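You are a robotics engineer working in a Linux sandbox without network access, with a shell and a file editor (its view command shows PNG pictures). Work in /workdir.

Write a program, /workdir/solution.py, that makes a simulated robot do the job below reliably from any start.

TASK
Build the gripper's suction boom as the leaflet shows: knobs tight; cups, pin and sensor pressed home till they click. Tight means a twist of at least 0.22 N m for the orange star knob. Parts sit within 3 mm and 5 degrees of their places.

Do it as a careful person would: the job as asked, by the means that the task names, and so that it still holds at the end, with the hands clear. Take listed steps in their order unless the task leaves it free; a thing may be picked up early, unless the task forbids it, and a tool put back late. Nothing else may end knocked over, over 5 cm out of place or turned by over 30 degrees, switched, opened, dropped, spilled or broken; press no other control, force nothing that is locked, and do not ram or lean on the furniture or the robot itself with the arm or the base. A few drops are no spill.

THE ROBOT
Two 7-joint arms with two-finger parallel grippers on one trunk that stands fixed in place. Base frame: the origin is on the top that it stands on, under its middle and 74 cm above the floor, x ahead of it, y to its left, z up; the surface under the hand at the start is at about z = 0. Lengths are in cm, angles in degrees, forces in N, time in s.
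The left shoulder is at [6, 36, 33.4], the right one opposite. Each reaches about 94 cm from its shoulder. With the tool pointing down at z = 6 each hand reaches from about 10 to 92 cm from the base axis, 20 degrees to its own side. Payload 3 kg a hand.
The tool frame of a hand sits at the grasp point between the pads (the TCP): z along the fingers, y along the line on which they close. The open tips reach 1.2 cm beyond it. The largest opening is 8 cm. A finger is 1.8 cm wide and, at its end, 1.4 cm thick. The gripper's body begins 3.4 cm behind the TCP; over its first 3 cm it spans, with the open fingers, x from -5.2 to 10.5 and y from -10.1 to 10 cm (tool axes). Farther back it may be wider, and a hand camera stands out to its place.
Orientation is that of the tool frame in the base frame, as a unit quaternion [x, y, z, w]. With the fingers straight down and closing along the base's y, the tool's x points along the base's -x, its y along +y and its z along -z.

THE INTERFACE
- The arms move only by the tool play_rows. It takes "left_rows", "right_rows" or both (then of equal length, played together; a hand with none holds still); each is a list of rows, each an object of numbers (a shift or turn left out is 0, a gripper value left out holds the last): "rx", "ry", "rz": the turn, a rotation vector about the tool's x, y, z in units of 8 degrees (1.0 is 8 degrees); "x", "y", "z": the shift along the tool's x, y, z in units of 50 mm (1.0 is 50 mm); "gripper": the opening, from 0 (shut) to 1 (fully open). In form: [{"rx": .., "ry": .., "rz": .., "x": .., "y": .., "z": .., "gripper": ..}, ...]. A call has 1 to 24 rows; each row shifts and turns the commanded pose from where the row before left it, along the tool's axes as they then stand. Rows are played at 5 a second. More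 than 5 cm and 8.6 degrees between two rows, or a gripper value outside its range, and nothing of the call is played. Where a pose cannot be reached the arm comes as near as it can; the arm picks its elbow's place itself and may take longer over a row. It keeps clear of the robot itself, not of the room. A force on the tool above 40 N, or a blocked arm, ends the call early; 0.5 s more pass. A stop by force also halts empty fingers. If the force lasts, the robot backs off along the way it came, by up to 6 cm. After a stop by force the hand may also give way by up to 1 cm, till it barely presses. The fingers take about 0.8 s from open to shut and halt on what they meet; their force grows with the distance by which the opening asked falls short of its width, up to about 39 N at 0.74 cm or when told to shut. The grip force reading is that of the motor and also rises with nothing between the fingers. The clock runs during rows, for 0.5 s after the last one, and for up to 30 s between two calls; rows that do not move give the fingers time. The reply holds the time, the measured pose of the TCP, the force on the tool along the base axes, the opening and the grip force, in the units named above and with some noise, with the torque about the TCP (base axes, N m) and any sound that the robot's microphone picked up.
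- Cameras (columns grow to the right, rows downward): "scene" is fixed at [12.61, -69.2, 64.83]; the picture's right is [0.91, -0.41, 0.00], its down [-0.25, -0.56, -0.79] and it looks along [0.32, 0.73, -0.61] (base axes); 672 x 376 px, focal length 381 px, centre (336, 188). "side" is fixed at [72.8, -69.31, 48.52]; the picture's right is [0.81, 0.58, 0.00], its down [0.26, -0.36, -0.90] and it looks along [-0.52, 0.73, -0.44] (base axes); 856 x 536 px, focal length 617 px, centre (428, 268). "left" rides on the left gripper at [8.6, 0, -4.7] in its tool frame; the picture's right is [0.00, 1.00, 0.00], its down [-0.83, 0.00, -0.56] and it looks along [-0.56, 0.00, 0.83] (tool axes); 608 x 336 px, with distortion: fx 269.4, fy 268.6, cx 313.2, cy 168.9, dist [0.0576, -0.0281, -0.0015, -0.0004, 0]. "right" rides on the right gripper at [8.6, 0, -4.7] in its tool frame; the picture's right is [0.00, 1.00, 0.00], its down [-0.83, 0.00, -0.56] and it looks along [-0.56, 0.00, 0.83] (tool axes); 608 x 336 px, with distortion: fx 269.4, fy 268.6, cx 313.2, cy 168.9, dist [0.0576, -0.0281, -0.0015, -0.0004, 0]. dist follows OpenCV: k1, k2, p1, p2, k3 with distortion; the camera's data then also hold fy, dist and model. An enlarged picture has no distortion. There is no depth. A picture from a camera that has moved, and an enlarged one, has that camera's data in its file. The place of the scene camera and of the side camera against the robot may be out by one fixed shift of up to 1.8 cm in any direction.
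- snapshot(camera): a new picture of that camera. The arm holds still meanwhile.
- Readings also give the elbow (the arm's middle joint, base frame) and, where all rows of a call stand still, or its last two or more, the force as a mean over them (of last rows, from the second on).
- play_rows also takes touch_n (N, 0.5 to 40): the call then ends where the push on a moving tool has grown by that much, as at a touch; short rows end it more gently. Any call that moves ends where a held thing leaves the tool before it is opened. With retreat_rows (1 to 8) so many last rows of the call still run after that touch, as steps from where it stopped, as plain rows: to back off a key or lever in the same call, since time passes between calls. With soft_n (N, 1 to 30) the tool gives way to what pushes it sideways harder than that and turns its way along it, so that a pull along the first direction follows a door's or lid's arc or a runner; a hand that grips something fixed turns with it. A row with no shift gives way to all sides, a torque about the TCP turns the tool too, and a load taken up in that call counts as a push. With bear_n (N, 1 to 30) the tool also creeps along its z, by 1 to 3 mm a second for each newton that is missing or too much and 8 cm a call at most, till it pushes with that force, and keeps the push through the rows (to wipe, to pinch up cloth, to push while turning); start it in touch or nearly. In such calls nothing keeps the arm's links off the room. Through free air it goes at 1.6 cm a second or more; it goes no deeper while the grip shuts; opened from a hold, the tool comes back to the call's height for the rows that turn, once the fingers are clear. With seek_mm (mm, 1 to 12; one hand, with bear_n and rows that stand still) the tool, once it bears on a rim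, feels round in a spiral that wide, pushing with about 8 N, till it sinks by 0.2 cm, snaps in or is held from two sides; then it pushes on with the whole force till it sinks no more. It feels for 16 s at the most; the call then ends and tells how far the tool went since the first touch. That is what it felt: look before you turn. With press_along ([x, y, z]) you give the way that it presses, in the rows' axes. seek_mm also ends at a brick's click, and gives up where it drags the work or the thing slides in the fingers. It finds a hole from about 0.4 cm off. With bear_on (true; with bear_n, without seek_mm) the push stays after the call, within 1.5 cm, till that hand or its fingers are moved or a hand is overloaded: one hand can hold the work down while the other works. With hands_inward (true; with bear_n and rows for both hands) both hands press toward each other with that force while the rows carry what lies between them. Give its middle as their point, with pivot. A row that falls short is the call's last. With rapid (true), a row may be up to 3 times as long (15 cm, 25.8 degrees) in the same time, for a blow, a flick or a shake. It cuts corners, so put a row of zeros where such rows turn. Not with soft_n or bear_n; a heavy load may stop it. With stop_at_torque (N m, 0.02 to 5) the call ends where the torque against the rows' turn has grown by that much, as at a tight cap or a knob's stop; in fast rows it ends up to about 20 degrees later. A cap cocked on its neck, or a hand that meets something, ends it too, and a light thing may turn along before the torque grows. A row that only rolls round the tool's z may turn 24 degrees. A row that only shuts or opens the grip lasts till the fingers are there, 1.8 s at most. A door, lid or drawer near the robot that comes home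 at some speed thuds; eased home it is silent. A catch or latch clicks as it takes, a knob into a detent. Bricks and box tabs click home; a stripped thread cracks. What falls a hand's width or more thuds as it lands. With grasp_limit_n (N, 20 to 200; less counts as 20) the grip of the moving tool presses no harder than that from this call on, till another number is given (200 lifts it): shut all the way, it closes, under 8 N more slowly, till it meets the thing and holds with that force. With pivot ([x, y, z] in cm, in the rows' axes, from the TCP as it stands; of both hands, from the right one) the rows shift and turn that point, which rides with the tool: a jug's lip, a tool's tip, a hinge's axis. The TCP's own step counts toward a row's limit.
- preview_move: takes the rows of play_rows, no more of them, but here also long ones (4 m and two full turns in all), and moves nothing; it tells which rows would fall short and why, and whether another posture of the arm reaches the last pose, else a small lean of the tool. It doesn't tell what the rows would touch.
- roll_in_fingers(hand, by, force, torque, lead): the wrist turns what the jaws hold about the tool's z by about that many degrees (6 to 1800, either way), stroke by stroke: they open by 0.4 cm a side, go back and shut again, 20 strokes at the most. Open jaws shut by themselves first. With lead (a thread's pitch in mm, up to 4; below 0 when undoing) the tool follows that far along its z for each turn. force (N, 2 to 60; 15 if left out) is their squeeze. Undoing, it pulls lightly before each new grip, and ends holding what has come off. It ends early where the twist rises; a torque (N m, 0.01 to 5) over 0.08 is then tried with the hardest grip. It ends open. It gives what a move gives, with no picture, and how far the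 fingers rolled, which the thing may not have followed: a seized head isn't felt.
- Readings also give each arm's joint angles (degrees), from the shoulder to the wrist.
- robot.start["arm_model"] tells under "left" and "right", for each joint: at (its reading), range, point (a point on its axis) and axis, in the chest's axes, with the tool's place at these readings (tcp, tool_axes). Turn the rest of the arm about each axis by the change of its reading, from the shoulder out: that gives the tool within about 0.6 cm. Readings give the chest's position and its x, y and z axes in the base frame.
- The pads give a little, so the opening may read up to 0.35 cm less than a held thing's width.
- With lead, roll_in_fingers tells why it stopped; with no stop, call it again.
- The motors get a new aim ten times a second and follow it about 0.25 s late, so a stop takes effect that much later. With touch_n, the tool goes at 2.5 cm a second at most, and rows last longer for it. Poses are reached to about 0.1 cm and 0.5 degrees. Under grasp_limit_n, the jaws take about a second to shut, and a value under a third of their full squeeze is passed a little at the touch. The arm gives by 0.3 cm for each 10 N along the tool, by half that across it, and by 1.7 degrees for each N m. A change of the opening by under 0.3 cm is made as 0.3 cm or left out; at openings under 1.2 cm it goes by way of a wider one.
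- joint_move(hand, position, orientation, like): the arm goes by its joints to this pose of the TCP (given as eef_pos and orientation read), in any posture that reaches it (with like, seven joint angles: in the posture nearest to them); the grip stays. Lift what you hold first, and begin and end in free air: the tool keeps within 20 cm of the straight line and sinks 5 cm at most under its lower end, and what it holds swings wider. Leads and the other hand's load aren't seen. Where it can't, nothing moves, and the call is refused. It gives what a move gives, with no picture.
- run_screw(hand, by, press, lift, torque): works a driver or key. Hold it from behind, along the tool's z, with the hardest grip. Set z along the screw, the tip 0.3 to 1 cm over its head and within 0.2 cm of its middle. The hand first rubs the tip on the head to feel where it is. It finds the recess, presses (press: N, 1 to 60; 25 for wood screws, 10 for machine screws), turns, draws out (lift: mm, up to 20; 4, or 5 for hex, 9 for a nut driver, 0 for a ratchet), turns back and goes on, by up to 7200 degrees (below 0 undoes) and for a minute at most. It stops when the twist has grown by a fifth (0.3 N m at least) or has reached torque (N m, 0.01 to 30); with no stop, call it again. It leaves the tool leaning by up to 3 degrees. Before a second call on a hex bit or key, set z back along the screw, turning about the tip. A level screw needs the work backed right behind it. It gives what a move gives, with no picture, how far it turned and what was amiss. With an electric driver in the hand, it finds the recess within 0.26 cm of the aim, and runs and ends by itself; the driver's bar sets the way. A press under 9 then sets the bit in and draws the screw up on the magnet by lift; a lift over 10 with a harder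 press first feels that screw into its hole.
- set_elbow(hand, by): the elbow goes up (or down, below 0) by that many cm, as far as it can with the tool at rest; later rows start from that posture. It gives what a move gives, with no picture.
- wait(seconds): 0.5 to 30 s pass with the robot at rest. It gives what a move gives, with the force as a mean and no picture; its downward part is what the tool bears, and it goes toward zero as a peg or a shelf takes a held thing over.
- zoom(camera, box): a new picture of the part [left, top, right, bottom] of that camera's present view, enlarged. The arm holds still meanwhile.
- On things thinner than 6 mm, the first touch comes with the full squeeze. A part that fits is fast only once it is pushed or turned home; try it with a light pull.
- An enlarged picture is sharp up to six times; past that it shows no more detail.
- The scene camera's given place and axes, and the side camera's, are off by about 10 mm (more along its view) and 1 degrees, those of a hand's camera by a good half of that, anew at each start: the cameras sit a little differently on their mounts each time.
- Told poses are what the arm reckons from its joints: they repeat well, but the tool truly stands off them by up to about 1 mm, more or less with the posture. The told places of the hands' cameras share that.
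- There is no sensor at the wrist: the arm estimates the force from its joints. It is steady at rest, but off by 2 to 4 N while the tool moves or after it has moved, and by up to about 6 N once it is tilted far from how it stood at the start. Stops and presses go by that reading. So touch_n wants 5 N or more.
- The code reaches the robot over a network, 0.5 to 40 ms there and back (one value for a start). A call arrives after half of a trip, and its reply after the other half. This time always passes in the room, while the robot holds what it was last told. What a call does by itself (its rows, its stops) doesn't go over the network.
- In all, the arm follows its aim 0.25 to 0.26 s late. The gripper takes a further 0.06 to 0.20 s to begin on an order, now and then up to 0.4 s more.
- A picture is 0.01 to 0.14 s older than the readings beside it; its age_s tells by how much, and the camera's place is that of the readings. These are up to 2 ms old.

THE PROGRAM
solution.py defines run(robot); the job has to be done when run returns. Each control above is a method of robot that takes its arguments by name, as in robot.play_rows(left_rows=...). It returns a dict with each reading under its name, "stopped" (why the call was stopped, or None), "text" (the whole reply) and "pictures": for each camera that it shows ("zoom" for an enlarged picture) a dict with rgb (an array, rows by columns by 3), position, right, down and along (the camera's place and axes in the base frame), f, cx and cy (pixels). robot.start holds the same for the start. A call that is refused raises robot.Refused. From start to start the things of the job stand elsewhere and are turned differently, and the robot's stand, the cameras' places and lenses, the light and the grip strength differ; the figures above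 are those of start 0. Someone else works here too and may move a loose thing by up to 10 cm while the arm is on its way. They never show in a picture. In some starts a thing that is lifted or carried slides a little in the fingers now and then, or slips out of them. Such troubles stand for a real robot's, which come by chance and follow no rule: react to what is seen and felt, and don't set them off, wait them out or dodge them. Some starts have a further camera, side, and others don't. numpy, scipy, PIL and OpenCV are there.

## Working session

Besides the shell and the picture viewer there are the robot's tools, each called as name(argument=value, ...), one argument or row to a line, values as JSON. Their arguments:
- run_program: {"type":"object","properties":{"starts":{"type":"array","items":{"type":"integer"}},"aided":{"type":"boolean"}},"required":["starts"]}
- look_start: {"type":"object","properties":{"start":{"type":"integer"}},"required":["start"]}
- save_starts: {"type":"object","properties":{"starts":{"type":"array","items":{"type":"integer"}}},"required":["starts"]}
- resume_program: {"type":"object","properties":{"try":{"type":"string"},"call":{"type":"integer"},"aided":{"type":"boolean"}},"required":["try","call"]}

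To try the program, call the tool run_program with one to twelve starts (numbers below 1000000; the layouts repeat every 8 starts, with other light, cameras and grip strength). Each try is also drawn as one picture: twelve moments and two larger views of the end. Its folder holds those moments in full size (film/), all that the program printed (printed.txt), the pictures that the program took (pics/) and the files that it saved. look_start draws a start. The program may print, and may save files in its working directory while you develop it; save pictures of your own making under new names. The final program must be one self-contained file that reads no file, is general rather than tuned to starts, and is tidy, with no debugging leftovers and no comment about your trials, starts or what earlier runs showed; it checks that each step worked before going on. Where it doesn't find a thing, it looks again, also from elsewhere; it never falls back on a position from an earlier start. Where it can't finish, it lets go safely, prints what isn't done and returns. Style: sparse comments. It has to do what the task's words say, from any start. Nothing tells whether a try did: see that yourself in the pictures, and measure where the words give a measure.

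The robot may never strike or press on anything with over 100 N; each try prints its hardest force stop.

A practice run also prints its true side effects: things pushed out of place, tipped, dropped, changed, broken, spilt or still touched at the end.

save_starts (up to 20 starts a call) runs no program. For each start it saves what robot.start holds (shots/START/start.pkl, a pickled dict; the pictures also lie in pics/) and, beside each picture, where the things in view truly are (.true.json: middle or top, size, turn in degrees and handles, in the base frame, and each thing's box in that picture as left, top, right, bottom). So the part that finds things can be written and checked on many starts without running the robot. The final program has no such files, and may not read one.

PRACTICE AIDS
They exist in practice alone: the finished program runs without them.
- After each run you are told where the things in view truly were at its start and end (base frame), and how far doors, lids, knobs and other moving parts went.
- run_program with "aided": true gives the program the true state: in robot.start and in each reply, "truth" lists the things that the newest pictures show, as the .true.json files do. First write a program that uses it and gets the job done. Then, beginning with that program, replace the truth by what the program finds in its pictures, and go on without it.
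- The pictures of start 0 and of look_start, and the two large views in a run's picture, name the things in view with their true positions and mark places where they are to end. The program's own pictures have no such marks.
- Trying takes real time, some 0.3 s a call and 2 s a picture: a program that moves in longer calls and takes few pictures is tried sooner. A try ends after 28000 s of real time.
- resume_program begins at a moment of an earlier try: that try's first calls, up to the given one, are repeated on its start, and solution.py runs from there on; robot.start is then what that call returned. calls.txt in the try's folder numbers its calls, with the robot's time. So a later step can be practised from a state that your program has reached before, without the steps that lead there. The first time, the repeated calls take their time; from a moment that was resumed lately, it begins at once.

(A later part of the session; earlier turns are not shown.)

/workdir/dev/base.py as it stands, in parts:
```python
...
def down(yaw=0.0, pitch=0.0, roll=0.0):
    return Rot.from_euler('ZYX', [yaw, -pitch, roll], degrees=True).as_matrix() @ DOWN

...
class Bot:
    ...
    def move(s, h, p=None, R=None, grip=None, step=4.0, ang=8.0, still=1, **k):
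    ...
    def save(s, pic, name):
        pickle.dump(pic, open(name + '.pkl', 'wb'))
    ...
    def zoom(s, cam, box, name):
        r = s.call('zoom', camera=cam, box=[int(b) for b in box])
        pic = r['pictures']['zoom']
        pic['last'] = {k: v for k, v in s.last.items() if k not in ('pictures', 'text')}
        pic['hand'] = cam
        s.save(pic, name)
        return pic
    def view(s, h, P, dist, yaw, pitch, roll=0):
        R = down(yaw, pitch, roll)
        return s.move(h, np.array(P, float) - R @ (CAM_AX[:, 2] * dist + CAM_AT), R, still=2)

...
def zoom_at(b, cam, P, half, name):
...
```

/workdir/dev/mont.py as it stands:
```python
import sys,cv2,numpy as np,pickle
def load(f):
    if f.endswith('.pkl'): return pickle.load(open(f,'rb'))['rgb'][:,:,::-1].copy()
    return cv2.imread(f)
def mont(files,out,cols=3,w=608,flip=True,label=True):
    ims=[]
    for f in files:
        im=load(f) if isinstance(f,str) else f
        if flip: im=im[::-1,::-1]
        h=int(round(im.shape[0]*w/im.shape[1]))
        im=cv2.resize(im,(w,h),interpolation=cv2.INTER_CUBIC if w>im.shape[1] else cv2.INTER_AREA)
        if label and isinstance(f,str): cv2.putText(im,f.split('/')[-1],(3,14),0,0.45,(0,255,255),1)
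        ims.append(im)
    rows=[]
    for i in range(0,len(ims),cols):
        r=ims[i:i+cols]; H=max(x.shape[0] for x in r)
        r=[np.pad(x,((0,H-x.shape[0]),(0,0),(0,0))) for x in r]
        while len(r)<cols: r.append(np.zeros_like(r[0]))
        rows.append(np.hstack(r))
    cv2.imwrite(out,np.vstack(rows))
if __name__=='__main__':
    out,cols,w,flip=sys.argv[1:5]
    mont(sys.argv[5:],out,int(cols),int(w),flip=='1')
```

```bash
cd /workdir; R=runs/005_start0; awk '{print}' $R/log.txt | sed 's/F \[.*op/op/' | cut -c1-200 | head -24; python3 dev/mont.py tmp/a.png 5 360 1 $R/cal*.pkl;  python3 dev/mont.py tmp/b.png 3 608 1 $R/hand_left*.pkl $R/own_left* $R/hand_right*.pkl $R/own_right*
```

```text
2.1 right move [ 45. -40.  32.] {} -> [ 44.93 -40.    32.04] aerr 0.16 None op 8.01 0.0 [-0.3, -26.9, -5.2, 147.6, -2.7, 59.2, -3.6] {}
4.4 left move [34.38  6.   26.29] {} -> [34.31  6.   26.29] aerr 0.13 None op 8.01 0.1 [19.7, -2.3, 17.7, 130.8, 20.8, 80.2, 28.3] {}
5.8 left move [31.55  6.   19.03] {} -> [31.55  6.03 19.08] aerr 0.17 None op 8.01 0.0 [22.8, -5.7, 21.7, 146.0, 19.5, 55.4, 30.8] {}
7.9 left move [29.42  5.42 22.89] {} -> [29.47  5.39 22.93] aerr 0.14 None op 8.01 0.0 [22.9, -20.7, 25.8, 155.3, 33.1, 47.9, 68.7] {}
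10.4 left move [32.87  0.82 21.77] {} -> [32.89  0.82 21.75] aerr 0.26 None op 8.01 0.1 [23.6, 12.9, 26.6, 119.7, 3.3, 83.4, 44.7] {}
12.5 left move [28.44  7.56 22.76] {} -> [28.48  7.52 22.7 ] aerr 0.09 None op 8.01 0.1 [26.5, -19.5, 25.3, 152.6, 10.8, 55.6, -2.2] {}
14.6 left move [30.   10.9  22.14] {} -> [30.   10.91 22.13] aerr 0.18 None op 8.01 0.0 [34.0, -26.2, 13.6, 162.8, 9.0, 43.0, -50.3] {}
16.7 left move [31.56  7.56 22.76] {} -> [31.55  7.57 22.74] aerr 0.23 None op 8.01 0.0 [37.4, -19.3, 14.4, 155.8, -7.5, 44.4, -78.4] {}
18.6 left move [32.17  6.38 22.76] {} -> [32.14  6.37 22.76] aerr 0.10 None op 8.01 0.0 [43.1, -19.2, 8.0, 157.6, -10.1, 37.1, -111.4] {}
21.7 left move [30.    1.6  22.29] {} -> [29.99  1.54 22.29] aerr 0.09 None op 8.01 0.1 [36.3, 5.1, 25.9, 128.4, -17.4, 78.7, -18.9] {}
25.2 left move [32.87 11.18 21.77] {} -> [32.82 11.18 21.72] aerr 0.24 None op 8.01 0.0 [19.7, -11.9, 9.5, 150.8, 38.2, 63.9, 10.0] {}
27.8 left move [45. 40. 32.] {} -> [44.94 40.07 31.94] aerr 0.26 None op 8.01 0.0 [-2.0, -26.8, -3.9, 147.7, -1.7, 59.0, -4.5] {}
30.7 right move [34.38 -6.   26.29] {} -> [34.33 -5.96 26.29] aerr 0.31 None op 8.01 0.1 [19.3, -2.1, 18.2, 130.5, 20.6, 80.4, 28.7] {}
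32.0 right move [31.55 -6.   19.03] {} -> [31.56 -5.95 19.08] aerr 0.18 None op 8.01 0.0 [22.4, -5.6, 22.2, 145.9, 19.5, 55.4, 31.0] {}
34.1 right move [29.42 -5.42 22.89] {} -> [29.4  -5.36 22.92] aerr 0.20 None op 8.01 0.0 [22.5, -20.7, 26.2, 155.1, 33.1, 48.2, 68.9] {}
36.2 right move [ 32.87 -11.18  21.77] {} -> [ 32.86 -11.14  21.79] aerr 0.23 None op 8.01 0.1 [22.2, -11.8, 7.0, 150.7, 37.6, 63.8, 10.2] {}
38.7 right move [28.44 -7.56 22.76] {} -> [28.42 -7.46 22.8 ] aerr 0.28 None op 8.01 0.0 [30.6, -19.1, 21.1, 152.7, 9.6, 55.4, -1.1] {}
40.8 right move [ 30.   -10.9   22.14] {} -> [ 29.99 -10.88  22.14] aerr 0.16 None op 8.01 0.2 [37.1, -25.9, 10.2, 162.7, 6.5, 43.0, -48.3] {}
42.9 right move [31.56 -7.56 22.76] {} -> [31.57 -7.49 22.77] aerr 0.07 None op 8.01 0.1 [40.9, -19.0, 10.8, 155.8, -9.3, 44.4, -77.2] {}
44.9 right move [32.17 -6.38 22.76] {} -> [32.14 -6.34 22.76] aerr 0.36 None op 8.01 0.1 [46.2, -19.1, 4.7, 157.6, -12.1, 37.1, -110.2] {}
48.0 right move [30.   -1.6  22.29] {} -> [29.98 -1.48 22.31] aerr 0.33 None op 8.01 0.0 [40.0, 4.9, 22.1, 128.4, -16.8, 78.5, -19.4] {}
51.1 right move [32.87 -0.82 21.77] {} -> [32.88 -0.77 21.82] aerr 0.24 None op 8.01 0.0 [36.0, 11.7, 13.7, 119.8, 5.6, 83.3, 42.5] {}
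54.0 right move [ 45. -40.  32.] {} -> [ 45.   -40.03  31.87] aerr 0.26 None op 8.01 0.0 [12.5, -27.8, -17.5, 147.5, -9.1, 59.5, 1.7] {}
56.1 left move [42. 17. 22.] {} -> [41.95 16.93 21.96] aerr 0.26 None op 8.01 0.0 [11.5, -14.7, 17.0, 152.8, 6.7, 41.4, 23.0] {}
```

View /workdir/tmp/a.png

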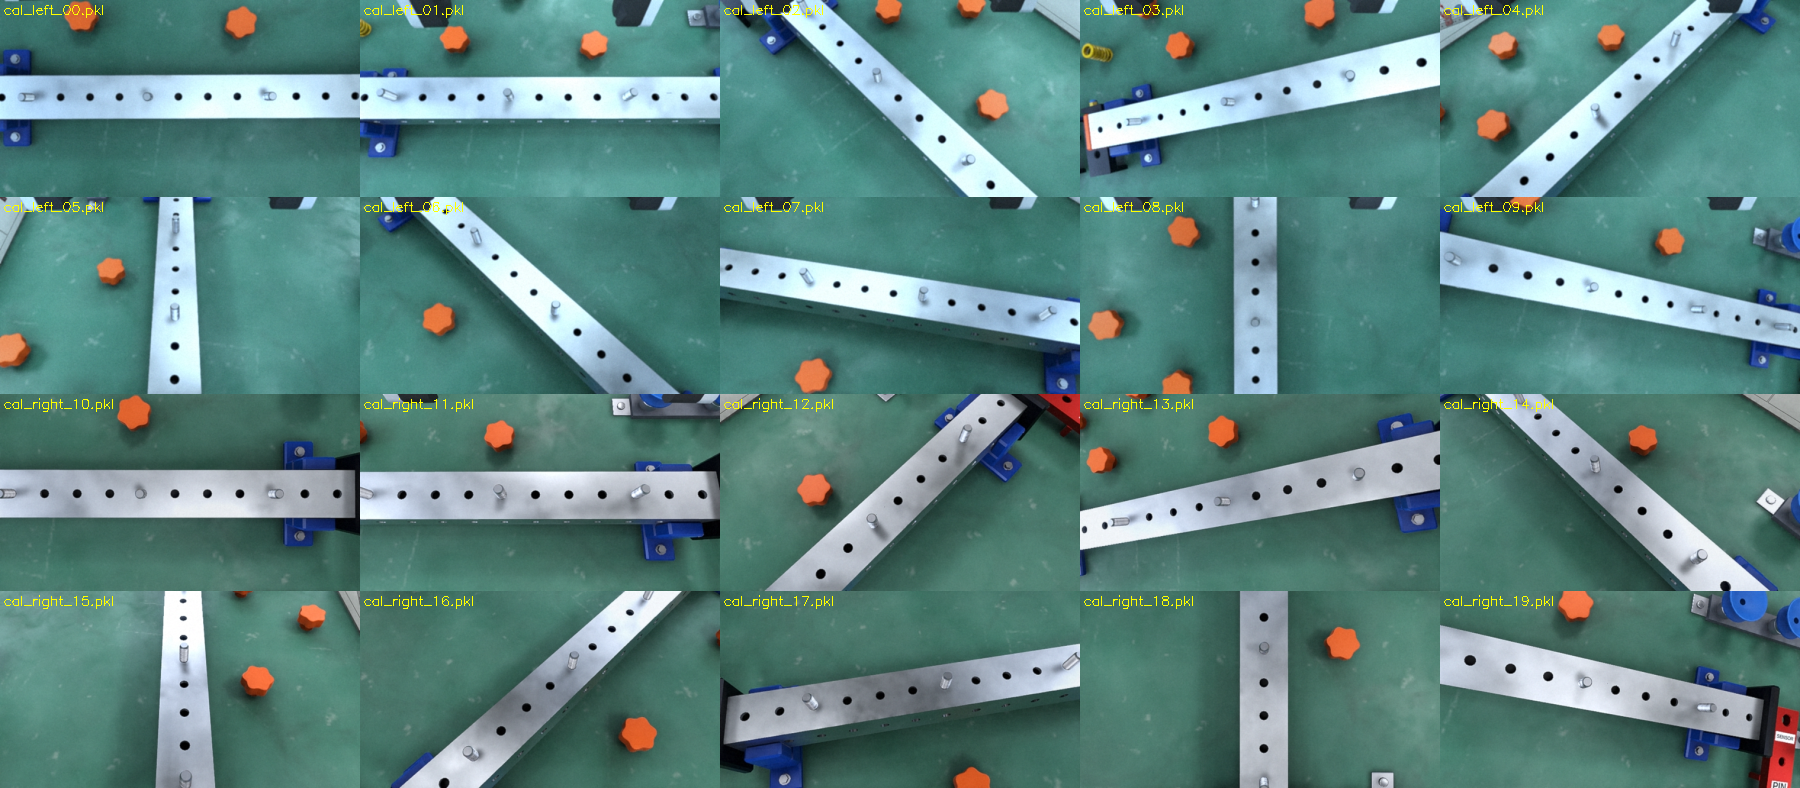

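View /workdir/tmp/b.png

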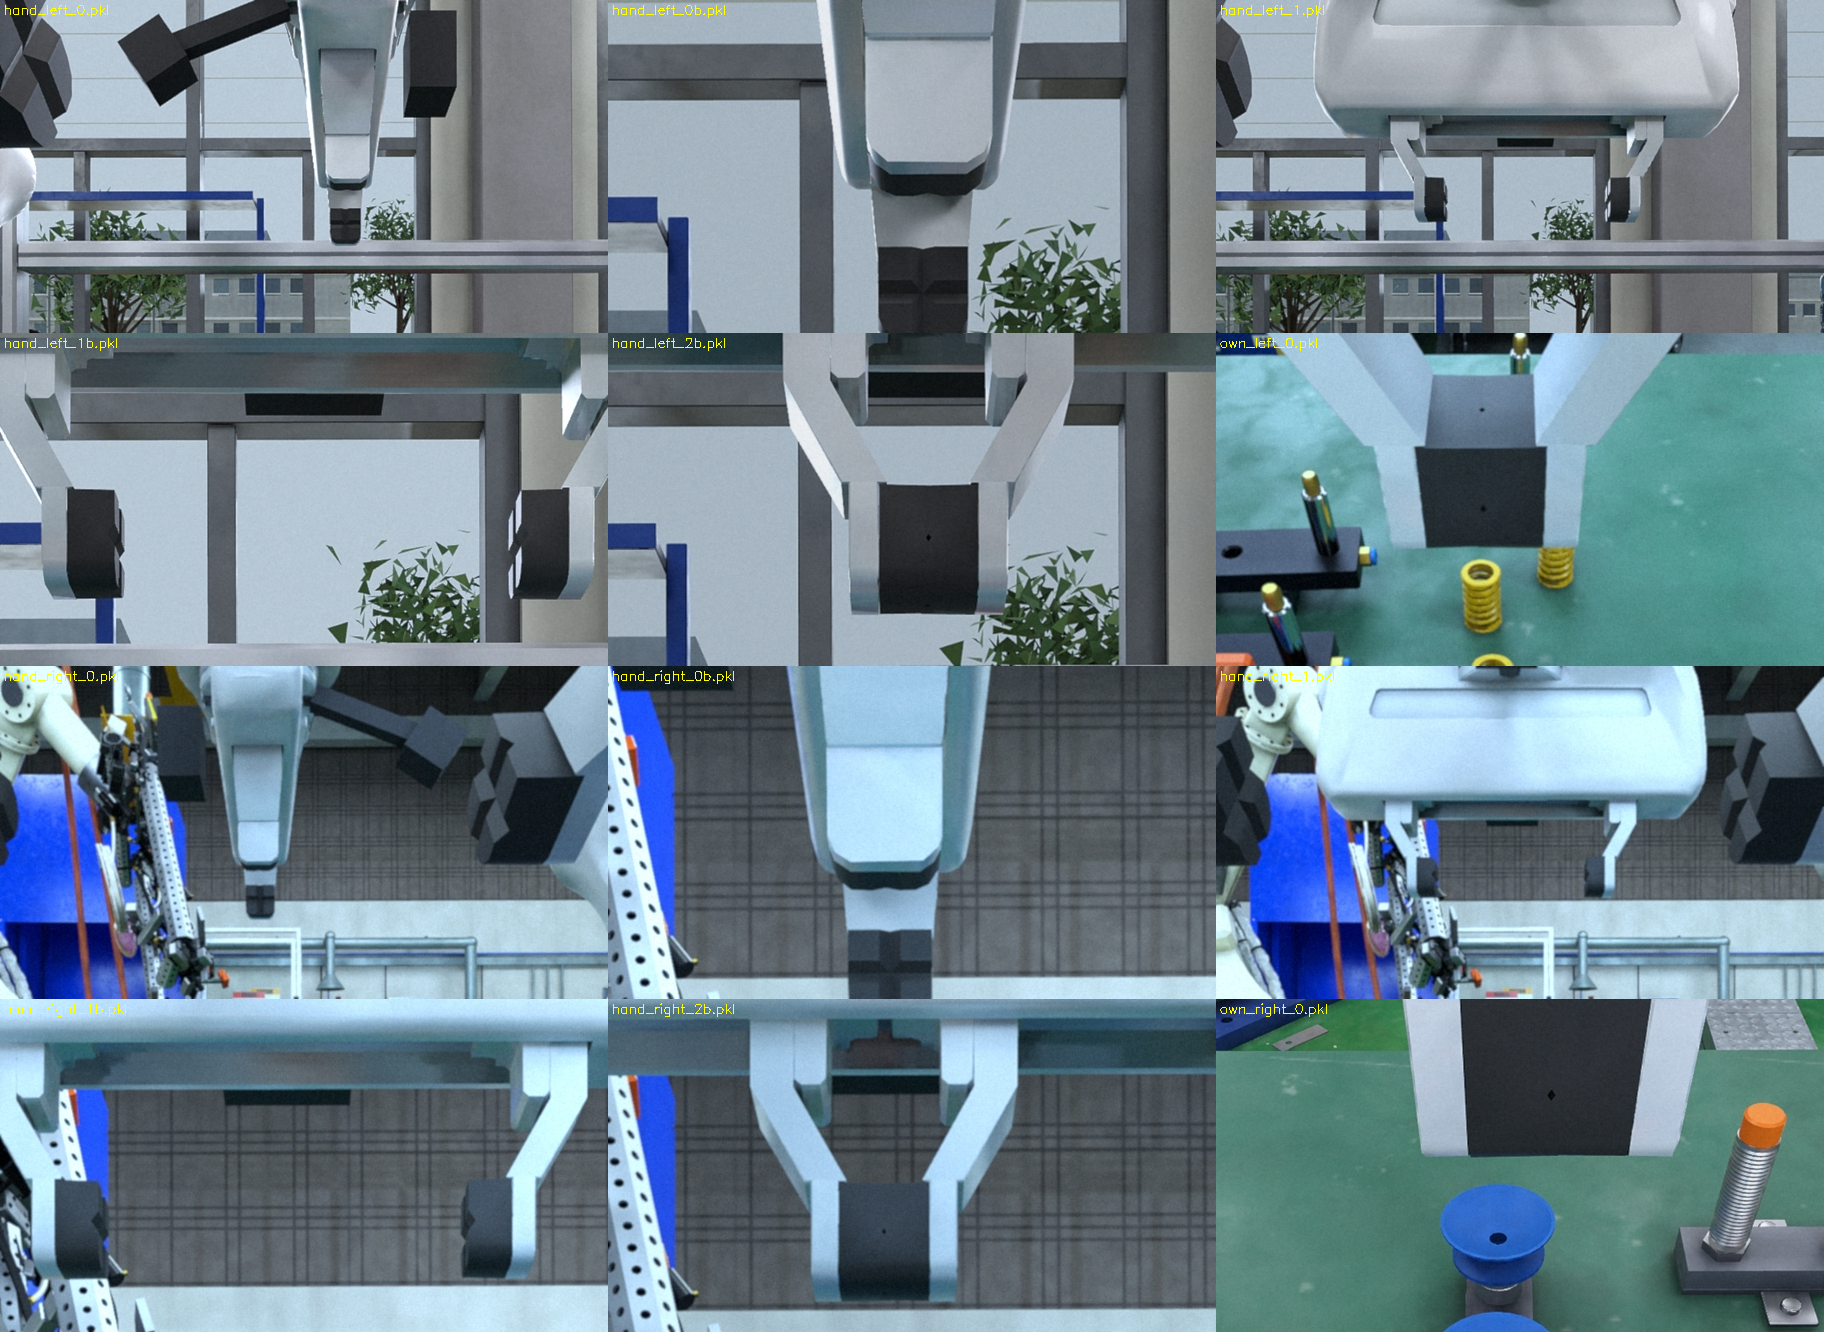

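```bash
cd /workdir; cat > dev/cal0.py <<'EOF'
import pickle,glob,numpy as np,cv2,sys
from scipy.spatial.transform import Rotation as Rot
from scipy.optimize import least_squares
np.set_printoptions(precision=3,suppress=True,linewidth=160)
def cam(p,d=np.zeros(6)):
    A=np.c_[p['right'],p['down'],p['along']]; U,_,V=np.linalg.svd(A); A=U@V
    return p['position']+A@d[:3], A@Rot.from_rotvec(np.radians(d[3:])).as_matrix()
def proj(p,P,d):
    c,A=cam(p,d); q=(np.atleast_2d(P)-c)@A
    return q[:,:2]/q[:,2:]*p['f']+[p['cx'],p['cy']]
def back(p,uv,z,d=np.zeros(6),ax=2):
    c,A=cam(p,d); uv=np.atleast_2d(uv); r=np.c_[(uv-[p['cx'],p['cy']])/p['f'],np.ones(len(uv))]@A.T
    return c+r*((z-c[ax])/r[:,ax])[:,None]
def holes(p):
    g=cv2.GaussianBlur(p['rgb'].astype(np.float32).mean(2),(0,0),0.7)
    bg=cv2.morphologyEx(g,cv2.MORPH_CLOSE,cv2.getStructuringElement(2,(29,29)))
    q=g/(bg+1)
    n,l,st,ce=cv2.connectedComponentsWithStats((q<0.55).astype(np.uint8))
    out=[]
    for i in range(1,n):
        x,y,w,h,a=st[i]
        if a<30 or x<2 or y<2 or x+w>g.shape[1]-2 or y+h>g.shape[0]-2 or a<0.68*w*h or max(w,h)>2*min(w,h): continue
        if q[l==i].min()>0.35: continue
        P=back(p,ce[i],7)[0]
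        if abs(P[0]-30)<1.5: out.append((ce[i],P,a))
    return out
if __name__=='__main__':
    pics=[pickle.load(open(f,'rb')) for f in sorted(glob.glob('runs/005_start0/cal*.pkl'))]
    H=[holes(p) for p in pics]
    for h in H[:1]+H[10:11]: print(np.array([x[1] for x in h]))
    pickle.dump(H,open('tmp/H.pkl','wb'))
    for h in H: print(np.sort([x[1][1] for x in h]).round(1), np.mean([x[1][0] for x in h]).round(2))
EOF
python3 dev/cal0.py
```

```text
[[30.149  3.381  7.   ]
 [30.134  6.009  7.   ]
 [30.108 11.253  7.   ]
 [30.105 13.883  7.   ]
 [30.094 16.501  7.   ]
 [30.206 -9.768  7.   ]
 [30.184 -7.134  7.   ]
 [30.173 -4.505  7.   ]
 [30.154  0.75   7.   ]]
[[ 29.761 -20.066   7.   ]
 [ 29.775 -17.167   7.   ]
 [ 29.781 -11.357   7.   ]
 [ 29.787  -8.454   7.   ]
 [ 29.79   -5.547   7.   ]
 [ 29.801   0.26    7.   ]
 [ 29.806   3.163   7.   ]
 [ 29.813   6.068   7.   ]]
[-9.8 -7.1 -4.5  0.8  3.4  6.  11.3 13.9 16.5] 30.14
[-9.5 -6.9 -4.3  0.9  3.5  6.  11.2 13.8 16.4 21.5] 30.06
[-4.4  0.8  3.4  6.  11.2 13.8 16.4] 29.84
[-7.1 -4.5  0.8  3.4  6.  11.2 13.9 16.5 21.7 24.3] 30.17
[-7.2 -4.6  0.7  3.3  5.9 11.1 13.7 16.3] 30.27
[-7.4  0.5  3.1  5.7 10.9 13.5] 30.28
[-7.6 -5.   0.3  2.9  5.5 10.7 13.3 15.9] 30.16
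[-10.2  -7.6  -5.    0.2   2.8   5.4  10.7  13.3  15.9  21.1] 29.98
[ 0.4  3.   5.6 10.8 13.4] 30.29
[-14.8  -9.5  -6.9  -4.3   0.9   3.5   6.1  11.3  13.9  16.5] 30.04
[-20.1 -17.2 -11.4  -8.5  -5.5   0.3   3.2   6.1] 29.79
[-20.4 -17.4 -11.5  -8.5  -5.6   0.4   3.3   6.3] 29.74
[-19.9 -16.9 -11.1  -8.2  -5.3   0.6   3.5] 29.51
[-17.2 -11.4  -8.5  -5.6   0.3   3.2   6.1  11.9  14.9] 29.7
[-11.5  -8.6  -5.6   0.2   3.1   6.1] 30.12
[-11.3  -8.4  -5.5   0.4   3.3   6.2] 30.43
[-10.9  -8.   -5.    0.8   3.7   6.7] 30.48
[-19.3 -16.4 -10.6  -7.7  -4.8   1.1   4.    6.9] 30.33
[-11.2  -8.3  -5.3   0.5] 30.41
[-25.4 -20.4 -17.4 -11.5  -8.6  -5.6   0.3   3.2   6.2] 29.9
```

```bash
cd /workdir; cat > dev/cal1.py <<'EOF'
import sys; sys.path.insert(0,'dev')
from cal0 import *
pics=[pickle.load(open(f,'rb')) for f in sorted(glob.glob('runs/005_start0/cal*.pkl'))]
H=pickle.load(open('tmp/H.pkl','rb'))
obs=[]
for i,(p,h) in enumerate(zip(pics,H)):
    pit=2.63 if i<10 else 2.92
    for uv,P,a in h:
        k=int(round((P[1]-3.2)/pit))
        if abs(k)<=8 and k%4!=2: obs.append((i,k,uv))
def res(x,sel=None):
    D=[x[:6],x[6:12]]; bx,by,bz,yaw,pit=x[12:17]
    r=[]
    for i,k,uv in obs:
        P=np.array([bx-np.sin(yaw)*k*pit,by+np.cos(yaw)*k*pit,bz])
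        c,A=cam(pics[i],D[i>=10])
        e=(proj(pics[i],P,D[i>=10])[0]-uv)/pics[i]['f']*((P-c)@A[:,2])
        r.append(e)
    return np.array(r).ravel()
x0=np.r_[np.zeros(12),30,3,7,0,2.75]
s=least_squares(res,x0,loss='soft_l1',f_scale=0.05)
print(s.x[:6],s.x[6:12],s.x[12:]); r=res(s.x).reshape(-1,2); print('rms',r.std(0))
print('sd',np.sqrt(np.diag(np.linalg.inv(s.jac.T@s.jac)))*r.std()*np.sqrt(8))
I=np.array([o[0] for o in obs])
for i in range(20): print(i,r[I==i].mean(0),r[I==i].std(0))
np.save('tmp/D0.npy',s.x)
EOF
python3 dev/cal1.py
```

```text
[-0.381 -0.02  -1.045  0.209  0.162  0.264] [ 0.412  0.192  1.743 -0.007 -0.025 -0.057] [29.999  3.001  6.914 -0.001  2.73 ]
rms [0.014 0.013]
sd [0.029 0.039 0.028 0.084 0.059 0.045 0.032 0.038 0.028 0.091 0.072 0.049 0.004 0.004 0.016 0.001 0.002]
0 [ 0.019 -0.017] [0.008 0.005]
1 [-0.     0.011] [0.017 0.002]
2 [-0.002  0.003] [0.005 0.004]
3 [-0.02  -0.021] [0.011 0.013]
4 [-0.    -0.002] [0.004 0.003]
5 [0.018 0.026] [0.006 0.006]
6 [-0.006 -0.011] [0.006 0.008]
7 [0.001 0.004] [0.006 0.003]
8 [ 0.001 -0.008] [0.005 0.006]
9 [-0.003  0.015] [0.009 0.009]
10 [-0.012 -0.009] [0.007 0.002]
11 [0.007 0.001] [0.016 0.002]
12 [-0.009  0.003] [0.007 0.004]
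13 [-0.005 -0.001] [0.006 0.007]
14 [-0.005 -0.013] [0.006 0.003]
15 [0.005 0.016] [0.009 0.004]
16 [-0.004 -0.003] [0.007 0.007]
17 [ 0.008 -0.001] [0.006 0.005]
18 [-0.018 -0.014] [0.002 0.006]
19 [0.027 0.015] [0.007 0.004]
```

```bash
cd /workdir; cat >> dev/cal1.py <<'EOF'
def res2(x):
    D=[x[:6],x[6:12]]; bx,by,bz,yaw,pit=x[12:17]
    r=[]
    for i,k,uv in obs:
        P=np.array([bx-np.sin(yaw)*k*pit,by+np.cos(yaw)*k*pit,bz])
        c,A=cam(pics[i],D[i>=10]); p=dict(pics[i]); p['f']*=1+x[17+(i>=10)]
        r.append((proj(p,P,D[i>=10])[0]-uv)/pics[i]['f']*((P-c)@A[:,2]))
    return np.array(r).ravel()
s=least_squares(res2,np.r_[s.x,0,0],loss='soft_l1',f_scale=0.05)
print(s.x[:6],s.x[6:12],s.x[12:]); r=res2(s.x).reshape(-1,2); print('rms',r.std(0))
EOF
python3 dev/cal1.py | tail -2
cat dev/base.py > solution.py; cat >> solution.py <<'EOF'

def run(robot):
    b = Bot(robot)
    b.move('right', [45, -40, 32])
    # left: arm at 40.3,50.4 yaw -60 -> long axis at 30 deg
    P = [40.3, 50.4, 3]
    b.view('left', P, 24, 30, -34); zoom_at(b, 'left', P, 8, 'arm_top')
    b.view('left', P, 22, 120, 35); zoom_at(b, 'left', P, 8, 'arm_side')
    b.move('left', [45, 45, 25], down(90, 0))
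    P = [44.6, 39.7, 1.7]
    b.view('left', P, 22, 90, 30); zoom_at(b, 'left', P, 4, 'spr_side')
    b.view('left', P, 22, 0, -34); zoom_at(b, 'left', P, 4, 'spr_top')
    P = [47, 9.4, 1.2]
    b.view('left', P, 22, 0, -34); zoom_at(b, 'left', P, 4, 'knob_top')
    b.view('left', P, 24, -90, 35); zoom_at(b, 'left', P, 4, 'knob_side')
    b.move('left', [40, 20, 25], down(0, 0))
    P = [30, 23, 5]
    b.view('left', P, 24, 0, -34); zoom_at(b, 'left', P, 11, 'endL_top')
    b.view('left', [30, 20, 4], 24, 160, 10); zoom_at(b, 'left', P, 11, 'endL_side')
    b.move('left', [40, 20, 30], down(80, 0))
    b.move('left', [50, 40, 32], down(0, 0))
    P = [30, -17, 5]
    b.view('right', P, 24, 0, -34); zoom_at(b, 'right', P, 11, 'endR_top')
    b.view('right', [30, -17, 4], 24, -160, 10); zoom_at(b, 'right', P, 11, 'endR_side')
    b.move('right', [40, -20, 30], down(-80, 0))
    P = [26, -28.3, 3]
    b.view('right', P, 26, -90, -30); zoom_at(b, 'right', P, 9, 'blk_top')
    P = [29, -37, 3]
    b.view('right', P, 28, -90, -30); zoom_at(b, 'right', P, 9, 'rack_top')
    b.move('right', [40, -45, 30], down(0, 0))
    P = [29, -37, 5]
    b.view('right', P, 26, 90, 35); zoom_at(b, 'right', P, 12, 'rack_side'); zoom_at(b, 'right', [26, -28.3, 2], 8, 'blk_side')
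    P = [43, -35, 3]
    b.view('right', P, 24, 70, 42); zoom_at(b, 'right', P, 5, 'cup_side')
    b.move('right', [45, -40, 30], down(0, 0))
    P = [43, -27, 3]
    b.view('right', P, 26, 0, -34); zoom_at(b, 'right', P, 16, 'cup_top')
    b.move('right', [45, -5, 35], down(0, 10), still=2); b.zoom('right', [0, 0, 608, 336], 'leaf_front')
    b.move('right', [60, -35, 25], down(90, 40), still=2); b.zoom('right', [0, 0, 608, 336], 'leaf_side')
EOF
```

```text
[-0.377 -0.035 -1.198  0.183  0.152  0.264] [ 0.402  0.177  1.592 -0.036 -0.002 -0.054] [29.998  3.001  6.896 -0.001  2.73   0.007  0.008]
rms [0.013 0.013]
```

run_program(
  starts=[0],
)

```text
start 0: the program ran to its end; ended at 68 s after 43 calls; force stops 0; side effects: none; picture: runs/006_start0/film.png
truly, at the start (base frame, cm): black cup arm middle [29.5, 30.5, 3.7], turned -88.0 degrees; yellow stem spring middle [41.3, 29.7, 1.7], turned -90.0 degrees; black cup arm middle [29.9, 38.3, 3.7], turned -87.0 degrees; yellow stem spring middle [40.6, 36.3, 1.7], turned -73.0 degrees; black cup arm middle [40.3, 50.4, 3.7], turned -60.0 degrees; yellow stem spring middle [44.6, 39.7, 1.7], turned -78.0 degrees; red locator block middle [26.0, -28.3, 1.5], turned -91.0 degrees; blue bellows cup middle [43.0, -19.0, 2.9], turned -90.0 degrees; blue bellows cup middle [43.0, -27.0, 2.9], turned -90.0 degrees; blue bellows cup middle [43.0, -35.0, 2.9], turned -90.0 degrees; tall locating pin middle [26.0, -37.0, 5.6], turned -90.0 degrees; orange-tipped sensor middle [32.0, -37.0, 4.6], turned -90.0 degrees; orange star knob middle [45.7, 20.9, 1.2], turned -68.0 degrees; orange star knob middle [38.1, -1.1, 1.2], turned -70.0 degrees; orange star knob middle [38.9, 16.4, 1.2],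 turned -90.0 degrees; orange star knob middle [47.0, 9.4, 1.2], turned -112.0 degrees
truly, at the end (base frame, cm): black cup arm middle [29.5, 30.5, 3.7], turned -88.0 degrees; yellow stem spring middle [41.3, 29.7, 1.7], turned -90.0 degrees; black cup arm middle [29.9, 38.3, 3.7], turned -87.0 degrees; yellow stem spring middle [40.6, 36.3, 1.7], turned -73.0 degrees; black cup arm middle [40.3, 50.4, 3.7], turned -60.0 degrees; yellow stem spring middle [44.6, 39.7, 1.7], turned -78.0 degrees; red locator block middle [26.0, -28.3, 1.5], turned -91.0 degrees; blue bellows cup middle [43.0, -19.0, 2.9], turned -90.0 degrees; blue bellows cup middle [43.0, -27.0, 2.9], turned -90.0 degrees; blue bellows cup middle [43.0, -35.0, 2.9], turned -90.0 degrees; tall locating pin middle [26.0, -37.0, 5.6], turned -90.0 degrees; orange-tipped sensor middle [32.0, -37.0, 4.6], turned -90.0 degrees; orange star knob middle [45.7, 20.9, 1.2], turned -68.0 degrees; orange star knob middle [38.1, -1.1, 1.2], turned -70.0 degrees; orange star knob middle [38.9, 16.4, 1.2], turned -90.0 degrees; orange star knob middle [47.0, 9.4, 1.2], turned -112.0 degrees
```

```bash
cd /workdir; cat > dev/rect.py <<'EOF'
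import sys; sys.path.insert(0,'dev')
from cal0 import *
from mont import mont
X=np.load('tmp/D0.npy'); DD={'left':X[:6],'right':X[6:12]}
def rect(f,O,U,V,ur,vr,W=900,step=1,d=None):
    p=pickle.load(open(f,'rb')); d=DD[p['hand']] if d is None else d
    s=W/(ur[1]-ur[0]); Hh=int((vr[1]-vr[0])*s)
    u=ur[0]+(np.arange(W)+.5)/s; v=vr[1]-(np.arange(Hh)+.5)/s
    uu,vv=np.meshgrid(u,v)
    P=np.array(O,float)+uu.reshape(-1,1)*np.array(U,float)+vv.reshape(-1,1)*np.array(V,float)
    m=proj(p,P,d).reshape(Hh,W,2).astype(np.float32)
    im=cv2.remap(p['rgb'][:,:,::-1].copy(),m[...,0],m[...,1],cv2.INTER_CUBIC)
    im=(255*(im/255.)**0.7).astype(np.uint8); ov=im.copy()
    for a in np.arange(np.ceil(ur[0]/step)*step,ur[1],step):
        x=int((a-ur[0])*s); cv2.line(ov,(x,0),(x,Hh),(255,0,255),1); cv2.putText(im,'%g'%a,(x+2,Hh-4),0,.4,(0,255,255),1);cv2.putText(ov,'%g'%a,(x+2,Hh-4),0,.4,(0,255,255),1)
    for a in np.arange(np.ceil(vr[0]/step)*step,vr[1],step):
        y=int((vr[1]-a)*s); cv2.line(ov,(0,y),(W,y),(255,0,255),1); cv2.putText(im,'%g'%a,(2,y-2),0,.4,(0,255,255),1);cv2.putText(ov,'%g'%a,(2,y-2),0,.4,(0,255,255),1)
    im=cv2.addWeighted(im,.6,ov,.4,0); cv2.putText(im,f.split('/')[-1],(40,14),0,.5,(255,255,255),1)
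    return im
EOF
python3 - <<'EOF'
import sys; sys.path.insert(0,'dev')
from rect import *
R='runs/006_start0/'
a=np.radians(30); U=np.array([np.cos(a),np.sin(a),0]); V=np.array([-np.sin(a),np.cos(a),0]); Z=[0,0,1]
ims=[rect(R+'arm_top.pkl',[40.3,50.4,3],U,V,(-6.5,6.5),(-3,3)),
rect(R+'arm_side.pkl',[40.3,50.4,0],U,Z,(-6.5,6.5),(-1,8)),
rect(R+'blk_top.pkl',[26,-28.3,3],[1,-.0175,0],[.0175,1,0],(-7.5,7.5),(-3,3)),
rect(R+'arm_side.pkl',np.array([40.3,50.4,0])-1.8*V,U,Z,(-6.5,6.5),(-1,5)),
rect(R+'rack_side.pkl',[29,-37,0],[1,0,0],Z,(-8,8),(-1,11.5)),
rect(R+'cup_side.pkl',[43,-35,0],[np.sin(1.22),-np.cos(1.22),0],Z,(-4,4),(-0.5,6))]
mont(ims,'tmp/a.png',2,900,False)
EOF
```

```text
(no output)
```

View /workdir/tmp/a.png

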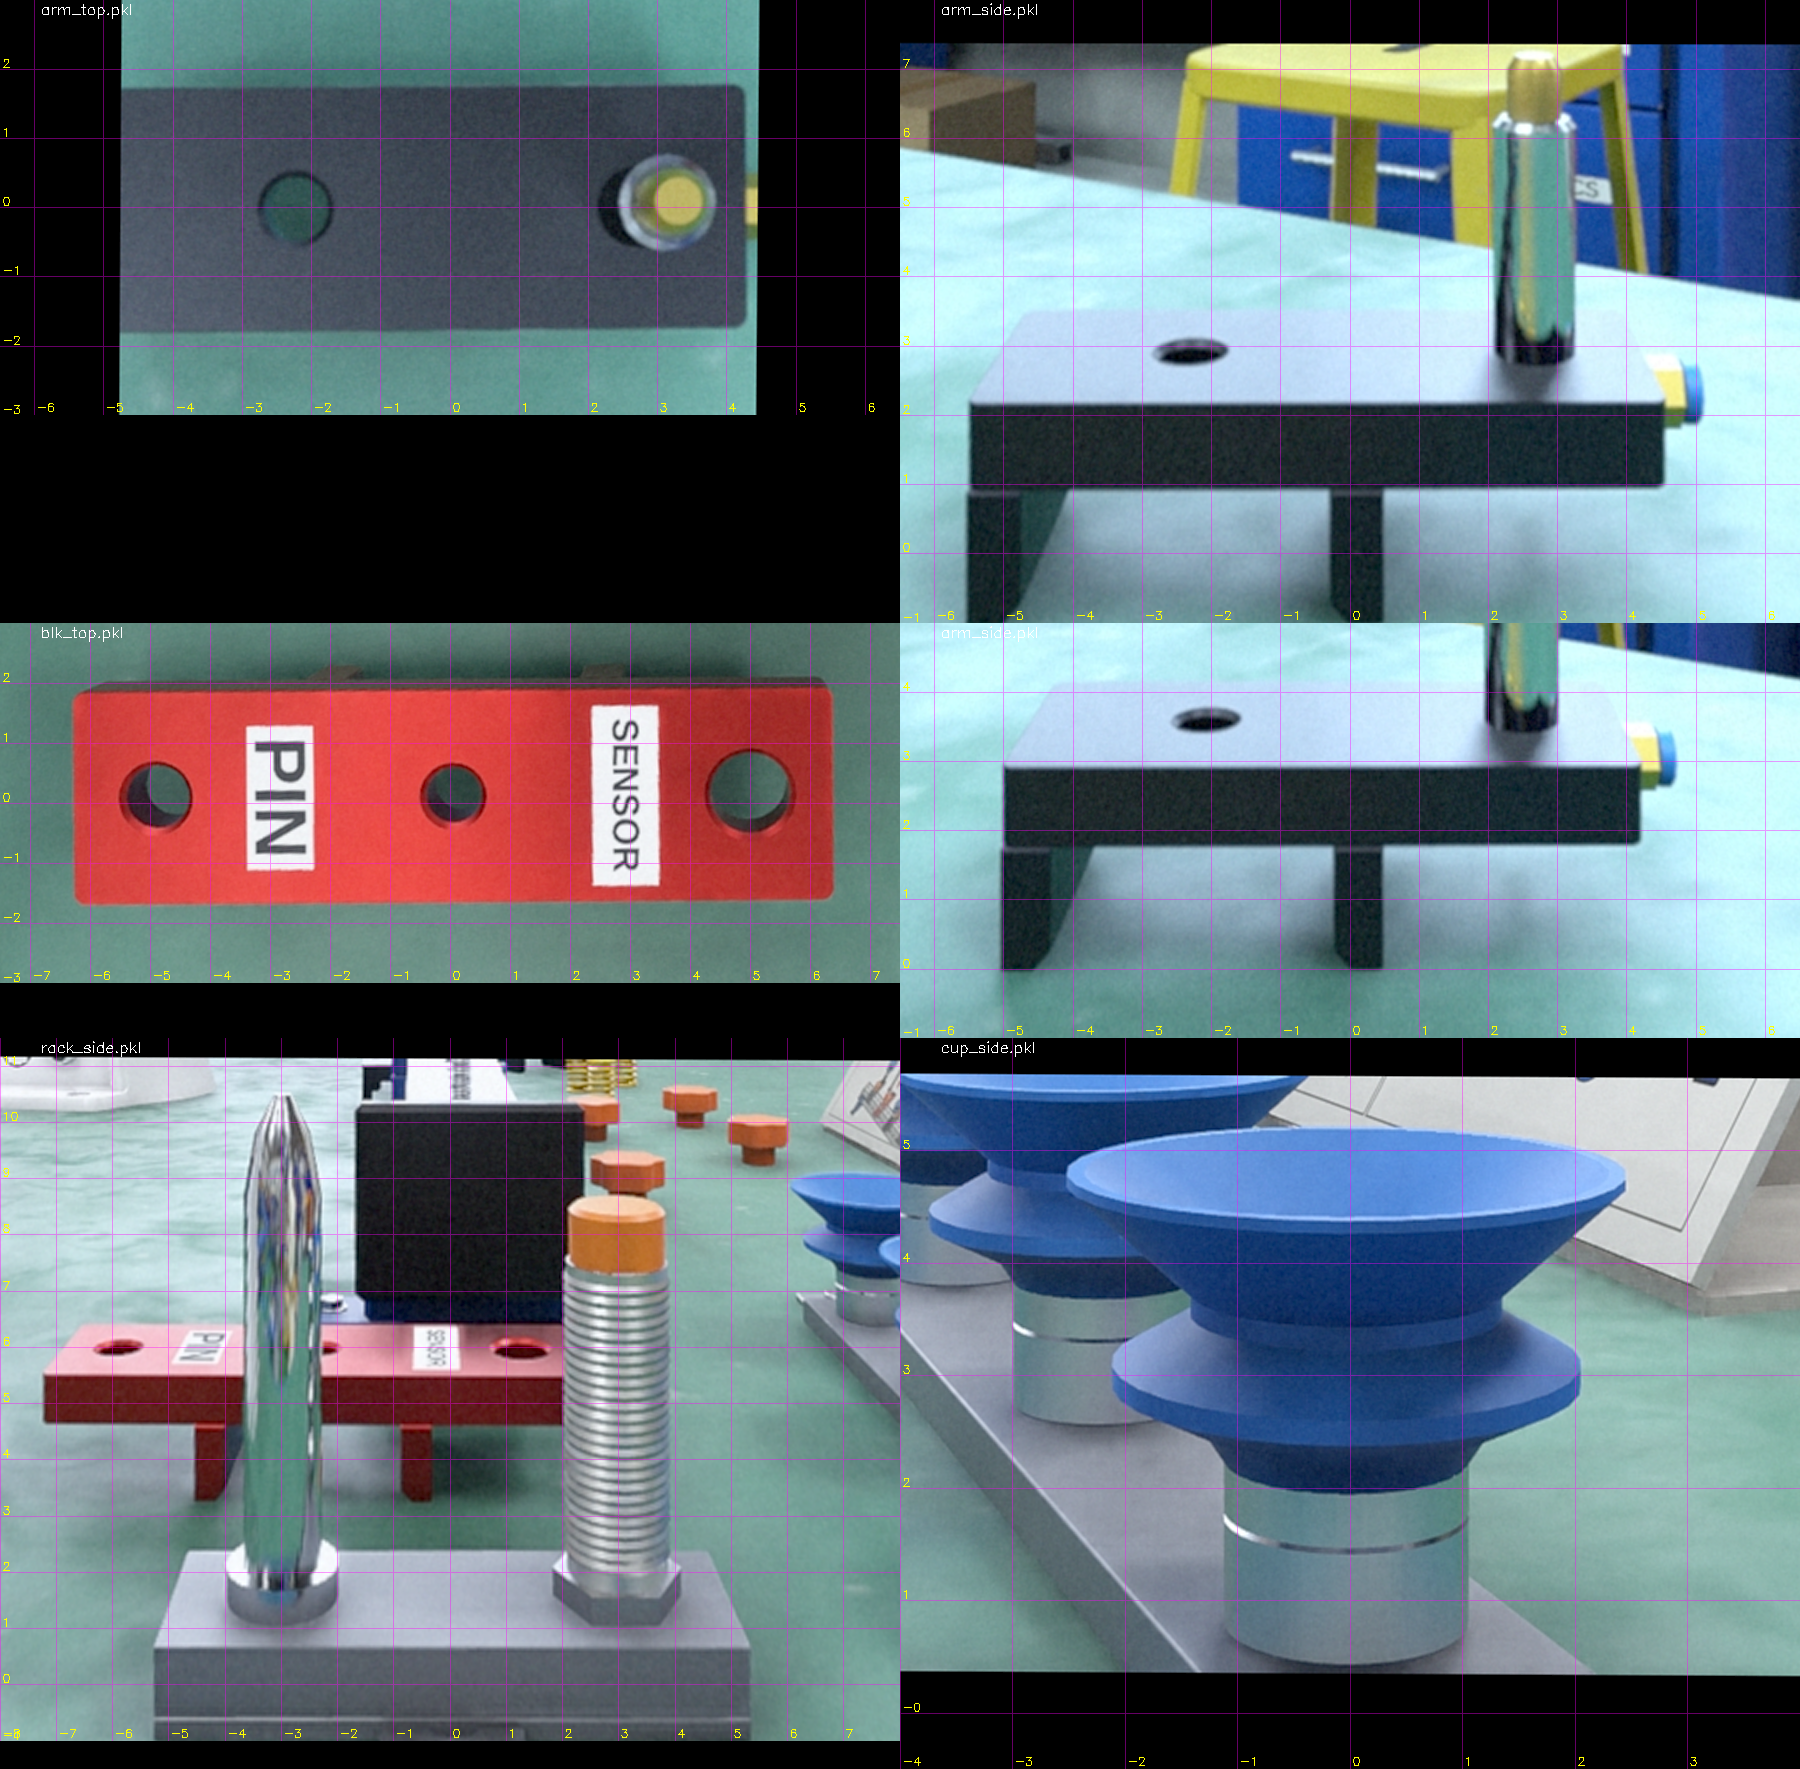

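```bash
cd /workdir; python3 - <<'EOF'
import sys; sys.path.insert(0,'dev')
from rect import *
R='runs/006_start0/'; R5='runs/005_start0/'
Z=[0,0,1]; Xa=[1,0,0]; Ya=[0,1,0]
ims=[rect(R+'endL_top.pkl',[30,3,6.91],Ya,[-1,0,0],(13,27),(-5,5),600),
rect(R+'endR_top.pkl',[30,3,6.91],Ya,[-1,0,0],(-27,-13),(-5,5),600),
rect(R+'knob_top.pkl',[47,9.4,2.3],Ya,[-1,0,0],(-3,3),(-2,2),600,.5),
rect(R+'endL_side.pkl',[32,3,0],Ya,Z,(13,27),(-1,10),600),
rect(R+'endR_side.pkl',[32,3,0],Ya,Z,(-27,-13),(-1,10),600),
rect(R+'knob_side.pkl',[47,9.4,0],Xa,Z,(-3,3),(-1,3.5),600,.5),
rect(R+'spr_side.pkl',[44.6,39.7,0],Xa,Z,(-3,3),(-.5,4),600,.5),
rect(R+'spr_top.pkl',[44.6,39.7,3.2],Ya,[-1,0,0],(-3,3),(-2,2),600,.5),
rect(R5+'hand_left_0.pkl',[42,17,22],[-1,0,0],Z,(-7,13),(-2,13),600),
rect(R5+'hand_left_1.pkl',[42,17,22],[-1,0,0],Z,(-12,12),(-2,13),600),
rect(R+'rack_top.pkl',[29,-37,1.5],Xa,Ya,(-7,7),(-5,5),600),
rect(R+'cup_top.pkl',[43,-27,0.7],Ya,Xa,(-15,15),(-5,5),600)]
mont(ims,'tmp/a.png',3,600,False)
mont([R+'leaf_front.pkl',R+'leaf_side.pkl'],'tmp/b.png',2,608,False)
EOF
```

```text
(no output)
```

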